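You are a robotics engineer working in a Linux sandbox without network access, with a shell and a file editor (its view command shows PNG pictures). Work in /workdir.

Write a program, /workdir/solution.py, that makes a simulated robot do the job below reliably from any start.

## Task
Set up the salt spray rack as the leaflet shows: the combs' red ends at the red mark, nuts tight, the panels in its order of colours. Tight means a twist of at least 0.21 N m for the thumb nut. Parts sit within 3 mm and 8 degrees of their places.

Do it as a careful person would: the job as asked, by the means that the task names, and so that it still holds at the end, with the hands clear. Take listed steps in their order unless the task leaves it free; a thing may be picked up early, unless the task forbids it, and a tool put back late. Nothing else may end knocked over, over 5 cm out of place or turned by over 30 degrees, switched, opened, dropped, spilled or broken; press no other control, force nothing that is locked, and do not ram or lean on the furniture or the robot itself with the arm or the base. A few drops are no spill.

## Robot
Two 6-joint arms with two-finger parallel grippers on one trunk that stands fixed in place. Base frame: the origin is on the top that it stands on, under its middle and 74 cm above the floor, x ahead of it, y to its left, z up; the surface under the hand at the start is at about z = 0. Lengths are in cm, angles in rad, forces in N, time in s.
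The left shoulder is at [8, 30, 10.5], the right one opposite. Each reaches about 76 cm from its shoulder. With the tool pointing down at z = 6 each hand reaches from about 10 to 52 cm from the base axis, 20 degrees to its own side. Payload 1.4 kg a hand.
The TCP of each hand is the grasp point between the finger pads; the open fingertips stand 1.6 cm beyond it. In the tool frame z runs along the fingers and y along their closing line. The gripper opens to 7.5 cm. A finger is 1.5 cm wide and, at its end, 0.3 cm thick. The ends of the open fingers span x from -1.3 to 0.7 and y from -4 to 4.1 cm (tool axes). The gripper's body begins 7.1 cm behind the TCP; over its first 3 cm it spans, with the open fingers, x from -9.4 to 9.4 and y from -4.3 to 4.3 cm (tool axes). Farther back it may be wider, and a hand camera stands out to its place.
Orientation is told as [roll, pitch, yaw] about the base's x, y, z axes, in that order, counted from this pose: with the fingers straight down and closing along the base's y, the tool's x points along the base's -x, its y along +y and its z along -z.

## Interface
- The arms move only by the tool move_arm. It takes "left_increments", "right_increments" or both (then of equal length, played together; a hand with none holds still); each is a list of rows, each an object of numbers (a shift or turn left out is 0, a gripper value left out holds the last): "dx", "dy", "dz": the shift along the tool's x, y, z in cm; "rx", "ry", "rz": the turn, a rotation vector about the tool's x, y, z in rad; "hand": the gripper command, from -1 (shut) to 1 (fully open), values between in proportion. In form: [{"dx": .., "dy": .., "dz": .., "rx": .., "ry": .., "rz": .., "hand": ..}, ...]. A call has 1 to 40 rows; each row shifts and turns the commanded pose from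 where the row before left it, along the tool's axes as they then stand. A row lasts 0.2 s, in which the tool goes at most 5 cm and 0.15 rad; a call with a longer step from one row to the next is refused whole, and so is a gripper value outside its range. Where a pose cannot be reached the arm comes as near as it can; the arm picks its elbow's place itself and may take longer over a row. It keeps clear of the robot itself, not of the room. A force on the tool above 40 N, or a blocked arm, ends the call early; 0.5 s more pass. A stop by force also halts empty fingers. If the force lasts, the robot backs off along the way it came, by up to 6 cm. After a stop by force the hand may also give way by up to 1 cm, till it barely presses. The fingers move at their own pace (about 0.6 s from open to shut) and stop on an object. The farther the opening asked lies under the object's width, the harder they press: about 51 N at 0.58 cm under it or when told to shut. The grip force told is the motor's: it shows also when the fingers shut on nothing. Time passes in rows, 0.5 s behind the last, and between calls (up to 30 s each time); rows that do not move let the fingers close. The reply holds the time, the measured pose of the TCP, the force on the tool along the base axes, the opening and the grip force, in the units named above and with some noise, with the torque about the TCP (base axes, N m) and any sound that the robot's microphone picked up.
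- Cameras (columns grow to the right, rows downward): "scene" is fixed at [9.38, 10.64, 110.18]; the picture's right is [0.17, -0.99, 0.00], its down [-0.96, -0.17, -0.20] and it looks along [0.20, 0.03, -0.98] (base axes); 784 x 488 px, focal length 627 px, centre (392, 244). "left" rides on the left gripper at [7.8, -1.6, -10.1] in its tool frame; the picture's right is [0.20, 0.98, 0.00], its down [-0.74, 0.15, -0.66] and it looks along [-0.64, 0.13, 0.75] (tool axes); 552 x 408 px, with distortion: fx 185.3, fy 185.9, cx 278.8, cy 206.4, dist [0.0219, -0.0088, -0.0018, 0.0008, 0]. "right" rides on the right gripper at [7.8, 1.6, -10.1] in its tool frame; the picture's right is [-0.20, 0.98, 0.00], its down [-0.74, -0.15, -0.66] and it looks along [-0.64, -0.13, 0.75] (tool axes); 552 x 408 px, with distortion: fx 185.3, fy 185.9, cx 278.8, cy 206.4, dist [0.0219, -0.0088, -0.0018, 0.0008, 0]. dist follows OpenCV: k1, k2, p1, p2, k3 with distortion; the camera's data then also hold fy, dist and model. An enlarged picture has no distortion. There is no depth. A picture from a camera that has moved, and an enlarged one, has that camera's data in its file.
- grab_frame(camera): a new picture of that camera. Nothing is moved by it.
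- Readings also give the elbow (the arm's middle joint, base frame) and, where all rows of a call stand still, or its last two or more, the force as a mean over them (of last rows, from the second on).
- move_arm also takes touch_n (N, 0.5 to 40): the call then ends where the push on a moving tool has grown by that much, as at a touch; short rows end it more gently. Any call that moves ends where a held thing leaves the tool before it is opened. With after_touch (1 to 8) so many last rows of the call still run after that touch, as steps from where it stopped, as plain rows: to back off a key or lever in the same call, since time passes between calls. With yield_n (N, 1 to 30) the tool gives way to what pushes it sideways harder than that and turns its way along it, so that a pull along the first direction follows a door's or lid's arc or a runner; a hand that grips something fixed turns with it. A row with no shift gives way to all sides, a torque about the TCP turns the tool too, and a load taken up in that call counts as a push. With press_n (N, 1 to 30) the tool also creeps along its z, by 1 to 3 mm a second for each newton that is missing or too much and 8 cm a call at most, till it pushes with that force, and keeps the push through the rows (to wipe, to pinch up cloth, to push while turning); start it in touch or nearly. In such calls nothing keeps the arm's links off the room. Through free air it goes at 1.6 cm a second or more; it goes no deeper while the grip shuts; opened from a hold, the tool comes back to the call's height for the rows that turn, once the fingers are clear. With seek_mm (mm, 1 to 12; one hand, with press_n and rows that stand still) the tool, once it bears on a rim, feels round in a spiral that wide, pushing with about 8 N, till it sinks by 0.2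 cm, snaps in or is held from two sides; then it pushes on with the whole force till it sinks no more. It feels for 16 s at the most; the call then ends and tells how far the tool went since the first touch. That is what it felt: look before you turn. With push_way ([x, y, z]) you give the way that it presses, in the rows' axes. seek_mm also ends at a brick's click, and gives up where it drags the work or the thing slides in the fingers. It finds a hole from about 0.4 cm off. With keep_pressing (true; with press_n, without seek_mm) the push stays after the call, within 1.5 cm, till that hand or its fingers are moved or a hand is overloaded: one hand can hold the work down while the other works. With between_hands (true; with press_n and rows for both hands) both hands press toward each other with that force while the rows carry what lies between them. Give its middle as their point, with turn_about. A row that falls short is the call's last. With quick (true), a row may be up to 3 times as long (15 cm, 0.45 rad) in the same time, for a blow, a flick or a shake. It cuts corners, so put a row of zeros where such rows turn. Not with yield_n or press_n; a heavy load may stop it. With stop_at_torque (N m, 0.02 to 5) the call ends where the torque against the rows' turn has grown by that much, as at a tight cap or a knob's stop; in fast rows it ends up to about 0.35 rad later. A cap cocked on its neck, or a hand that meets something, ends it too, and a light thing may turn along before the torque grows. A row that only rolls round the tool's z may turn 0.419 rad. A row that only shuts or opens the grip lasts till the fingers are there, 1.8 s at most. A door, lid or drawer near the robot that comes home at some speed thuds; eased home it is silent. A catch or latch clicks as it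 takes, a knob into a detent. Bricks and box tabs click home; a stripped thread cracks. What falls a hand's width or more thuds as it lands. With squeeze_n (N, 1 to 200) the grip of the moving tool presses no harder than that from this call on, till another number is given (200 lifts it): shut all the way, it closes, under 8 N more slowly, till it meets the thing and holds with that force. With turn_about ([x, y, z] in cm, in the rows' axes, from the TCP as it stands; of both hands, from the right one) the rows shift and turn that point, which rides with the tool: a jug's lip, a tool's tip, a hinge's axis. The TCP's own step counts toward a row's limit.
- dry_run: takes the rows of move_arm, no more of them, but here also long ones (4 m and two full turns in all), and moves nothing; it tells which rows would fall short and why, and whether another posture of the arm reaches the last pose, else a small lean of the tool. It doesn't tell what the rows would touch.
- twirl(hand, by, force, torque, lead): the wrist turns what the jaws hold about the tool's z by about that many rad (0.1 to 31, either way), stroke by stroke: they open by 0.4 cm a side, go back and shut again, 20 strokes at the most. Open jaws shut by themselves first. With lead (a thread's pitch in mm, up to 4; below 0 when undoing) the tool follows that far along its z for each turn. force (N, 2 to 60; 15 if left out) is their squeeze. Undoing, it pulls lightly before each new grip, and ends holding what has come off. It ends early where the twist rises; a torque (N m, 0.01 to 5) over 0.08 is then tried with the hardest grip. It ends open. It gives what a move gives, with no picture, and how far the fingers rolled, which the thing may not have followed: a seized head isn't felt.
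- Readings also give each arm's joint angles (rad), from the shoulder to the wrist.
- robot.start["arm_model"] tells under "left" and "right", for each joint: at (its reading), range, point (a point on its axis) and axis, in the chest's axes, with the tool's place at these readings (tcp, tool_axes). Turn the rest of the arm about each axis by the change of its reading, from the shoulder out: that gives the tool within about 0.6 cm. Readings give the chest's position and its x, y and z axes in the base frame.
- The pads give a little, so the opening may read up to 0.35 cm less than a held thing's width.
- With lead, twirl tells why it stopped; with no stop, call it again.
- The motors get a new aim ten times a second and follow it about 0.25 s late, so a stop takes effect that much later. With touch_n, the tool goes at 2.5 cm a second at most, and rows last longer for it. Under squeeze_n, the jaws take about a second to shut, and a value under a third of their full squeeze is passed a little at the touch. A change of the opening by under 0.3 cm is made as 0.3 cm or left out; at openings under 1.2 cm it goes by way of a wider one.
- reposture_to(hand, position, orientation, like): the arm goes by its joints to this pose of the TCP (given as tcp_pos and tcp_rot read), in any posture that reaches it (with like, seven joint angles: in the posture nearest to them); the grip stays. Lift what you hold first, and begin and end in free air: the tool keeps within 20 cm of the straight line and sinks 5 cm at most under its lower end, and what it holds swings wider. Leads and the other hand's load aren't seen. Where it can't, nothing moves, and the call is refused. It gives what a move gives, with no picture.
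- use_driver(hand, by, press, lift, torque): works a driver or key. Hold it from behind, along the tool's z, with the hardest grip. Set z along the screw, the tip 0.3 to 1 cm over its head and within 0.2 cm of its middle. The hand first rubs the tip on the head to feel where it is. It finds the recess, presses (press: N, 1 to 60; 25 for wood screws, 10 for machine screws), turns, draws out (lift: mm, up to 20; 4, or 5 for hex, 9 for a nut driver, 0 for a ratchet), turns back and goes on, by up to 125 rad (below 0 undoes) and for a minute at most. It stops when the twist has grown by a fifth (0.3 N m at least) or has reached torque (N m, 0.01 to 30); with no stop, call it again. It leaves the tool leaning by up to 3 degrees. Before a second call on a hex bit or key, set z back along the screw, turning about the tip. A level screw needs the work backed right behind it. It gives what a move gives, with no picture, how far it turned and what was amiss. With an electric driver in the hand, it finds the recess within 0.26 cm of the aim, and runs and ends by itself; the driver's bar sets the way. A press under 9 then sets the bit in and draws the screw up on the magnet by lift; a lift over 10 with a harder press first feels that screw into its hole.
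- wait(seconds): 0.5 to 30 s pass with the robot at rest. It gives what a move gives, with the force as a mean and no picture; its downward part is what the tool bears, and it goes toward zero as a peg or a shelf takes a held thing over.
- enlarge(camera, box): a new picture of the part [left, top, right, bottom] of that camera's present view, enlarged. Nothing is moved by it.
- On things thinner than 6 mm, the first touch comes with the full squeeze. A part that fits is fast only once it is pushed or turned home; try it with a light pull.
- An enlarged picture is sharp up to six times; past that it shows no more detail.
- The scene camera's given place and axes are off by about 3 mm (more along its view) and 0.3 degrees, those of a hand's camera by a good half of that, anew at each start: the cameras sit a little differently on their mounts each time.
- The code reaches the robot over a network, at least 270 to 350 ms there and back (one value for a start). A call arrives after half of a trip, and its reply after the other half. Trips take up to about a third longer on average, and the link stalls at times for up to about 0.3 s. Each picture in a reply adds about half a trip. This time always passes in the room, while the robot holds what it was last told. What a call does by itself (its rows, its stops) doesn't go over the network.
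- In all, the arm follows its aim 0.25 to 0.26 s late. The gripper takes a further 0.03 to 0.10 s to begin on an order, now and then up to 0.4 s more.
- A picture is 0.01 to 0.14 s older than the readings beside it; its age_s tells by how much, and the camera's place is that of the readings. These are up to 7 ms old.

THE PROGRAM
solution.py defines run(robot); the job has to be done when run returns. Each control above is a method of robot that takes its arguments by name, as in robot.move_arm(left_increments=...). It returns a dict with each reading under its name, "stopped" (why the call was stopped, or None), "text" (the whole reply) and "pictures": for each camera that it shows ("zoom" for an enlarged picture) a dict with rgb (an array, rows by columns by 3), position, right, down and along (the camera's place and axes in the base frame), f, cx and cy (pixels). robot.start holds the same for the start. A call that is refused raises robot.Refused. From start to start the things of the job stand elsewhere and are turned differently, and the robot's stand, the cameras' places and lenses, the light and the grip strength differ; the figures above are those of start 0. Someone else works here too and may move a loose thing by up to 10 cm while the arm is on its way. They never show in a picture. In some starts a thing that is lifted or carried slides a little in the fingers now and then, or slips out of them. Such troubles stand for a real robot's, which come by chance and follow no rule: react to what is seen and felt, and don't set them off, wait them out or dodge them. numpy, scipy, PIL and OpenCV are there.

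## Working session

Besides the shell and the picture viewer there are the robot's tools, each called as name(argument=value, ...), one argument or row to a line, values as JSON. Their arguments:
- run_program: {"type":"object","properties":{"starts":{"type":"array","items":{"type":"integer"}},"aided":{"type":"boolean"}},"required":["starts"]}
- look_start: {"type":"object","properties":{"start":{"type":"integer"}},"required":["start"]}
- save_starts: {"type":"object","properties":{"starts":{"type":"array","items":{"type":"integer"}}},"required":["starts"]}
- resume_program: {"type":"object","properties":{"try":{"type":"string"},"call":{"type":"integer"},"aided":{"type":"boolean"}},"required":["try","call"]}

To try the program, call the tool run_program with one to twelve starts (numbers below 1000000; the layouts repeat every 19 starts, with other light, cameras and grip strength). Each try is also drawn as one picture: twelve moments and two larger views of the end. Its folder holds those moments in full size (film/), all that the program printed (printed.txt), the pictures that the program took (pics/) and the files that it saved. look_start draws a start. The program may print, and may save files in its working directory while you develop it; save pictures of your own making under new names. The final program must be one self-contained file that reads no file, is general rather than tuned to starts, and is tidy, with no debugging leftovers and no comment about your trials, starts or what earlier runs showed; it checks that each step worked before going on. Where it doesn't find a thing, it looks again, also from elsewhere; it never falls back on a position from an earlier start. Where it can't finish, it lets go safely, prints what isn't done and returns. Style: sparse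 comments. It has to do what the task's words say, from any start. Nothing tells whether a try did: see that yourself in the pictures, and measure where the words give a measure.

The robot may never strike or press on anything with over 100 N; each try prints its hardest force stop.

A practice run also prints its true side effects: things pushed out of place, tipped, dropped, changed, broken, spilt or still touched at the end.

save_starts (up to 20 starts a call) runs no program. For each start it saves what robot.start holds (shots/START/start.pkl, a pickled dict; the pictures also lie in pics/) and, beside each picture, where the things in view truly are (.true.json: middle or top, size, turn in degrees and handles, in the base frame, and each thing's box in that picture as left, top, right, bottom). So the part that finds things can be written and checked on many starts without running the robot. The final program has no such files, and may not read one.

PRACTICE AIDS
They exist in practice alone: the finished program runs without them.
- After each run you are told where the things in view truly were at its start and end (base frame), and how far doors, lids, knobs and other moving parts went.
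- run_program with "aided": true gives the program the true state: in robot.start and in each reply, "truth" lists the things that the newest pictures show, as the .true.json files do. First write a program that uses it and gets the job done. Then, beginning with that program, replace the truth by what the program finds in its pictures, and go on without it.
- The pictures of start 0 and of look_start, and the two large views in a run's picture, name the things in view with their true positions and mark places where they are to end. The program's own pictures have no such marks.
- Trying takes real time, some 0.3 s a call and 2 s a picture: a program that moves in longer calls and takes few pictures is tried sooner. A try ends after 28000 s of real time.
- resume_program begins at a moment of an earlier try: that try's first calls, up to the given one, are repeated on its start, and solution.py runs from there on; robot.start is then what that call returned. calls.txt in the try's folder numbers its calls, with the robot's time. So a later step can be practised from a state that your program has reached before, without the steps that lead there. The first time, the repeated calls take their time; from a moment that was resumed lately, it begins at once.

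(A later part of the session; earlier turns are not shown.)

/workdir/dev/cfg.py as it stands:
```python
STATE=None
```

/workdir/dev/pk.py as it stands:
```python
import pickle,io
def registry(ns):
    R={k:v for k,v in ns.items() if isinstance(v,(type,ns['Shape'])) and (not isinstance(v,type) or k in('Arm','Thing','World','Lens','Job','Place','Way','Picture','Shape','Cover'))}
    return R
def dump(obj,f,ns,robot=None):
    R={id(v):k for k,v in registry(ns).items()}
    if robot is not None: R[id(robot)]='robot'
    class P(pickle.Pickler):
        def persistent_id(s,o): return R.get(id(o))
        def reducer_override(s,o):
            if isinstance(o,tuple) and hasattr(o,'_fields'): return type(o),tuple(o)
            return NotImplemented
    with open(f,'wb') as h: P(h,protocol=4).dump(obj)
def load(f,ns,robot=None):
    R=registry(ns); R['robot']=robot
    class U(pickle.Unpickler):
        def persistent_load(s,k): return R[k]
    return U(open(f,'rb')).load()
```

```bash
cd /workdir/runs; for s in 4 12 13; do stat -c '%y %n' 026_start$s/solution.py 026_start$s/st/job0.pkl 026_start$s/st/job19.pkl 026_start$s/log.txt 026_start$s/film.png; ls 026_start$s/st | grep -c look; done; nproc; sed -n '/^ 406/,/^ 463/p' 026_start13/log.txt | cut -c1-160
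```

```text
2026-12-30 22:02:53.382777967 +0000 026_start4/solution.py
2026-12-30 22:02:54.519509897 +0000 026_start4/st/job0.pkl
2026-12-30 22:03:28.822202075 +0000 026_start4/st/job19.pkl
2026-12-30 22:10:54.716503068 +0000 026_start4/log.txt
1970-01-01 00:00:00.000000000 +0000 026_start4/film.png
77
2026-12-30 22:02:53.291388403 +0000 026_start12/solution.py
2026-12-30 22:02:54.485351592 +0000 026_start12/st/job0.pkl
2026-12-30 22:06:21.971517479 +0000 026_start12/log.txt
1970-01-01 00:00:00.000000000 +0000 026_start12/film.png
52
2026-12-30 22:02:53.230684956 +0000 026_start13/solution.py
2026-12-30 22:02:54.492339921 +0000 026_start13/st/job0.pkl
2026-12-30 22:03:26.471830955 +0000 026_start13/st/job19.pkl
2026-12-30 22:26:43.830231596 +0000 026_start13/log.txt
1970-01-01 00:00:00.000000000 +0000 026_start13/film.png
94
2
 406   773s    look right zoom {base1:True comb7:True comb8:True nut10:True bar12:True}
 406   773s     = watch True [ 0.05 -0.05 -0.72] [-0.1  -0.91  0.  ] sd [0.03 0.02 0.06] [0.36 0.35 1.95]
 406   773s  deliver* [nut9] place(base [13.8 -3.7  4.1])
 406   773s   plan nut9 [0.39 way(0.0 right f12 t20 o4.8) [place(base [13.8 -3.7  4.1]) [0. 0. 0.]]]
 406   773s   pick* nut9 way(0.0 right f12 t20 o4.8)
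 406   773s    park left
 406   773s    grasp nut9 way(0.0 right f12 t20 o4.8)
 407   775s     open 4.80 -> 4.84
 408   783s     travel right [ 23.22 -58.27   8.69] [-58.  25.  -8. -15.   3.   1.]
 409   783s     look right  {funnel3:True funnel4:True cylinder5:True cylinder6:True nut9:True stand13:True}
 410   783s     look right zoom {nut9:True}
 411   787s     glide right [ 23.31 -58.29   3.36] [-58.  27.   2. -27.   2.   1.]
 412   787s     look right zoom {nut9:True}
 413   790s     glide right [ 23.43 -58.13   1.91] [-58.  28.   4. -30.   3.   1.]
 417   796s     settle 1.36
 418   797s     shut 200 -> 2.65
 419   800s    glide right [ 23.51 -58.16   4.73] [-58.  26.  -1. -24.   2.  -0.]
 419   800s    check_hold right
 420   800s   plan nut9 [0.34 way(0.0 right f12 t0 o0.0) [place(base [13.8 -3.7  4.1]) [0. 0. 0.]]]
 420   800s   insert* nut9 place(base [13.8 -3.7  4.1]) [0. 0. 0.]
 420   800s    bring right nut9 place(base [13.8 -3.7  4.1]) [0. 0. 0.]
 420   800s     park left
 421   804s     travel right [ 28.09 -34.13  10.97] [-22.  -5.  23. -16.   4. -64.]
 422   804s     look right  {leaflet0:True base1:True funnel4:True comb7:True comb8:True nut9:True bar11:True}
 423   804s     look right zoom {base1:True comb7:True comb8:True bar11:True nut9:True}
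 423   804s      = watch True [ 0.31 -0.47  4.76] [-0.33  0.77 -0.  ] sd [0.04 0.02 0.05] [0.5  0.33 1.01]
 424   808s     glide right [ 28.06 -34.27   7.45] [-21.  -4.  30. -24.   3. -64.]
 424   808s    enter right nut9 place(base [13.8 -3.7  4.1]) .
 425   808s     look right zoom {base1:True comb7:True comb8:True bar11:True nut9:True}
 425   808s      = watch True [ 0.13 -0.57  1.25] [-0.53  0.36  0.  ] sd [0.03 0.02 0.04] [0.43 0.27 1.01]
 433   821s     settle 2.23
 434   821s     look right zoom {base1:True comb7:True comb8:True bar11:True nut9:True}
 434   821s      = watch True [-0.03  0.02  1.17] [ 0.51 -0.24 -0.  ] sd [0.03 0.02 0.04] [0.37 0.25 1.01]
 441   831s     settle 0.66
 442   833s      touch -0.60 [ 0.08 -0.07  0.18] [-1.4   0.48 -0.  ] aim [0. 0. 0.]
 443   835s    glide right [ 28.54 -34.09   6.06] [-21.  -3.  32. -29.   3. -65.]
 444   835s    look right zoom {base1:True comb7:True comb8:True bar11:True nut9:True}
 444   835s     = watch True [ 0.01 -0.01 -0.04] [ 0.29  0.75 -0.  ] sd [0.04 0.02 0.05] [0.42 0.4  1.05]
 444   835s    leave right nut9 place(base [13.8 -3.7  4.1])
 445   836s   tighten* nut9 place(base [13.8 -3.7  4.1])
 446   838s    open 3.70 -> 3.67
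 449   848s    look right zoom {base1:True comb7:True nut9:True bar11:True}
 449   848s     = watch True [0.2  0.   0.06] [-0.05 -0.09  0.  ] sd [0.04 0.03 0.06] [0.54 0.44 1.85]
 451   851s    settle 0.82
 452   852s    shut 200 -> 2.61
 463   878s    stroke 0.10 [0.01 4.20]stat: cannot statx '026_start12/st/job19.pkl': No such file or directory
```

```bash
cd /workdir/dev; export OMP_NUM_THREADS=1; python lk.py 026_start4 326 328; cp ../view/s.png /tmp/a.png; python lk.py 026_start12 144 145;  cp ../view/s.png /tmp/b.png; python lk.py 026_start13 629 631; python - <<'E'
import cv2,numpy as np
cv2.imwrite('/workdir/view/s.png',np.vstack([cv2.imread(f) for f in ('/tmp/a.png','/tmp/b.png','/workdir/view/s.png')]))
E
```

```text
(no output)
```

View /workdir/view/s.png

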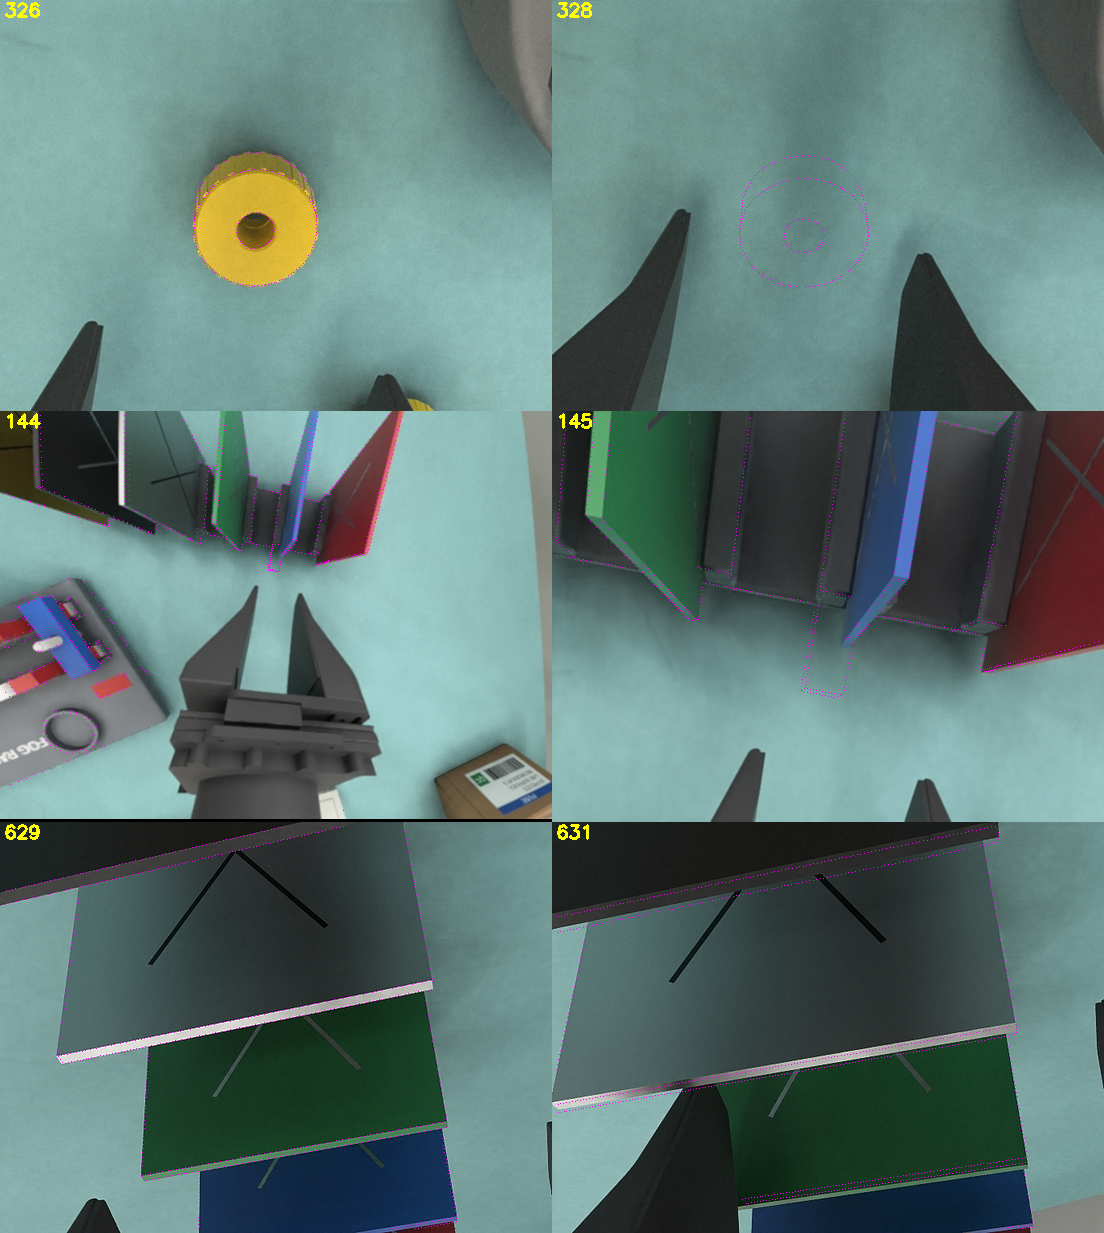

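```bash
cd /workdir/runs; for s in 4 12 13; do grep -B1 -A7 " leave " 026_start$s/log.txt | grep -E "watch|leave" | cut -c1-110; done; sed -n '/^ 258/,/^ 275/p' 026_start4/log.txt | cut -c1-130
```

```text
  52    90s     = watch True [-0.05 -0.01 -0.03] [ 0.15  0.47 -0.05] sd [0.04 0.03 0.05] [0.31 0.54 0.17]
  52    90s    leave left comb7 place(base [ 0.  -1.5  1.4])
  57    96s      = watch True [-0.06  0.    0.  ] [ 0.27  0.13 -0.12] sd [0.03 0.03 0.03] [0.24 0.18 0.11]
 228   340s     = watch True [-0.07  0.02  0.13] [ 0.49 -0.21 -0.02] sd [0.04 0.03 0.05] [0.29 0.44 0.17]
 228   340s    leave left comb8 place(base [ 0.  -5.9  1.4])
 233   346s      = watch True [-0.09  0.09  0.06] [ 1.63  0.15 -0.05] sd [0.04 0.03 0.04] [0.37 0.17 0.11]
 272   414s     = watch True [-0.09  0.14 -0.15] [ 0.41 -0.25  0.04] sd [0.02 0.05 0.04] [0.24 0.32 0.22]
 272   414s    leave left bar12 place(base [-13.8  -3.7   2.9])
 276   419s      = watch True [-0.09  0.13 -0.19] [ 0.25 -0.16  0.01] sd [0.03 0.05 0.05] [0.25 0.46 0.17]
 317   486s     = watch True [-0.    0.08 -0.11] [0.1  0.34 0.12] sd [0.02 0.04 0.05] [0.29 0.38 0.23]
 317   486s    leave right bar11 place(base [13.8 -3.7  2.9])
 321   492s      = watch True [-0.05  0.03 -0.06] [-0.33  0.79  0.54] sd [0.03 0.04 0.05] [0.35 0.53 0.17]
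  52    93s     = watch True [-0.03 -0.06 -0.01] [-0.26  0.14  0.05] sd [0.04 0.03 0.06] [0.27 0.5  0.16]
  52    93s    leave left comb8 place(base [ 0.  -1.5  1.4])
  57    99s      = watch True [-0.05 -0.12 -0.02] [-0.5   0.22 -0.04] sd [0.04 0.03 0.04] [0.21 0.21 0.1 ]
  85   147s     = watch True [ 0.03 -0.01  0.04] [ 0.21 -0.61  0.1 ] sd [0.04 0.03 0.04] [0.32 0.39 0.15]
  85   147s    leave left comb7 place(base [ 0.  -5.9  1.4])
  90   153s      = watch True [ 0.02 -0.01  0.05] [-0.22 -0.14  0.05] sd [0.03 0.03 0.04] [0.25 0.14 0.09]
 137   237s     = watch True [-0.    0.14 -0.13] [ 0.98 -0.12 -0.05] sd [0.02 0.05 0.04] [0.22 0.32 0.24]
 137   237s    leave left bar12 place(base [-13.8  -3.7   2.9])
 141   243s      = watch True [ 0.02  0.13 -0.19] [ 0.25 -0.13 -0.58] sd [0.03 0.05 0.05] [0.24 0.44 0.17]
  84   127s     = watch True [ 0.07 -0.05  0.13] [ 0.08  0.41 -0.02] sd [0.04 0.03 0.05] [0.3  0.46 0.16]
  84   127s    leave right comb8 place(base [ 0.  -1.5  1.4])
  89   133s      = watch True [ 0.09 -0.05  0.07] [-0.05 -0.15 -0.03] sd [0.03 0.03 0.03] [0.23 0.17 0.1 ]
 137   202s     = watch True [ 0.12 -0.05  0.1 ] [-0.07 -0.03 -0.09] sd [0.04 0.03 0.04] [0.3  0.31 0.16]
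 137   202s    leave right comb7 place(base [ 0.  -5.9  1.4])
 142   208s      = watch True [ 0.11 -0.06  0.04] [-0.21 -0.09 -0.01] sd [0.03 0.03 0.03] [0.24 0.12 0.09]
 167   250s     = watch True [ 0.05 -0.03 -0.04] [-0.14 -0.15  0.23] sd [0.02 0.04 0.05] [0.29 0.38 0.22]
 167   250s    leave right bar12 place(base [-13.8  -3.7   2.9])
 171   255s      = watch True [ 0.01 -0.07  0.06] [-0.43 -1.92  0.46] sd [0.03 0.04 0.05] [0.37 0.5  0.17]
 190   287s     = watch True [ 0.07 -0.02 -0.08] [-0.09  0.35  0.16] sd [0.02 0.04 0.05] [0.3  0.37 0.21]
 190   287s    leave right bar11 place(base [13.8 -3.7  2.9])
 194   292s      = watch True [ 0.06 -0.06 -0.06] [-0.8  -1.35 -0.05] sd [0.03 0.04 0.05] [0.36 0.51 0.17]
 221   344s     = watch True [ 0.01  0.01 -0.01] [ 0.09 -0.44 -0.  ] sd [0.04 0.02 0.05] [0.42 0.38 1.05]
 221   344s    leave right nut10 place(base [-13.8  -3.7   4.1])
 225   348s     = watch True [ 0.04 -0.   -0.01] [-0.1 -1.1  0. ] sd [0.04 0.03 0.05] [0.54 0.43 1.85]
 444   835s     = watch True [ 0.01 -0.01 -0.04] [ 0.29  0.75 -0.  ] sd [0.04 0.02 0.05] [0.42 0.4  1.05]
 444   835s    leave right nut9 place(base [13.8 -3.7  4.1])
 449   848s     = watch True [0.2  0.   0.06] [-0.05 -0.09  0.  ] sd [0.04 0.03 0.06] [0.54 0.44 1.85]
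 258   392s      touch -0.12 [-0.05 -0.01  2.32] [-0.97 -0.29 -0.1 ] aim [0. 0. 0.]
 261   396s     settle 0.42
 262   398s      touch -0.51 [-0.05  0.09  1.87] [-1.72 -0.54 -0.01] aim [-0.01  0.04 -0.03]
 263   401s    glide left [26.73 35.73  4.34] [ 16. -20.  49. -50.  -5. -14.]
 264   401s    look left zoom {base1:True comb7:True comb8:True bar12:True}
 264   401s     = watch True [-0.08  0.27 -0.13] [ 0.31 -0.12 -0.2 ] sd [0.02 0.05 0.04] [0.24 0.32 0.23]
 265   403s    glide left [26.77 35.71  4.28] [ 16. -20.  49. -50.  -4. -14.]
 266   403s    look left zoom {base1:True comb7:True comb8:True bar12:True}
 266   403s     = watch True [-0.08  0.29 -0.16] [ 0.48 -0.28 -0.04] sd [0.02 0.05 0.04] [0.24 0.35 0.24]
 267   407s    glide left [26.81 35.78  7.46] [ 16. -22.  43. -42.  -5. -14.]
 267   407s    enter left bar12 place(base [-13.8  -3.7   2.9]) .
 268   407s     look left zoom {base1:True comb7:True comb8:True bar12:True}
 268   407s      = watch True [-0.06  0.2   2.95] [ 0.23 -0.59  0.01] sd [0.02 0.04 0.04] [0.2  0.28 0.18]
 269   409s     settle 0.89
 270   411s      touch -0.52 [-0.09  0.05  1.85] [-1.93 -0.91  0.12] aim [0. 0. 0.]
 271   414s    glide left [26.61 35.73  4.29] [ 16. -21.  49. -50.  -4. -14.]
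 272   414s    look left zoom {base1:True comb7:True comb8:True bar12:True}
 272   414s     = watch True [-0.09  0.14 -0.15] [ 0.41 -0.25  0.04] sd [0.02 0.05 0.04] [0.24 0.32 0.22]
 272   414s    leave left bar12 place(base [-13.8  -3.7   2.9])
 273   415s     let_go left bar12
 274   417s      open 2.59 -> 2.57
 275   419s      glide left [25.52 35.84  7.62] [ 17. -25.  45. -41.  -4. -15.]
```

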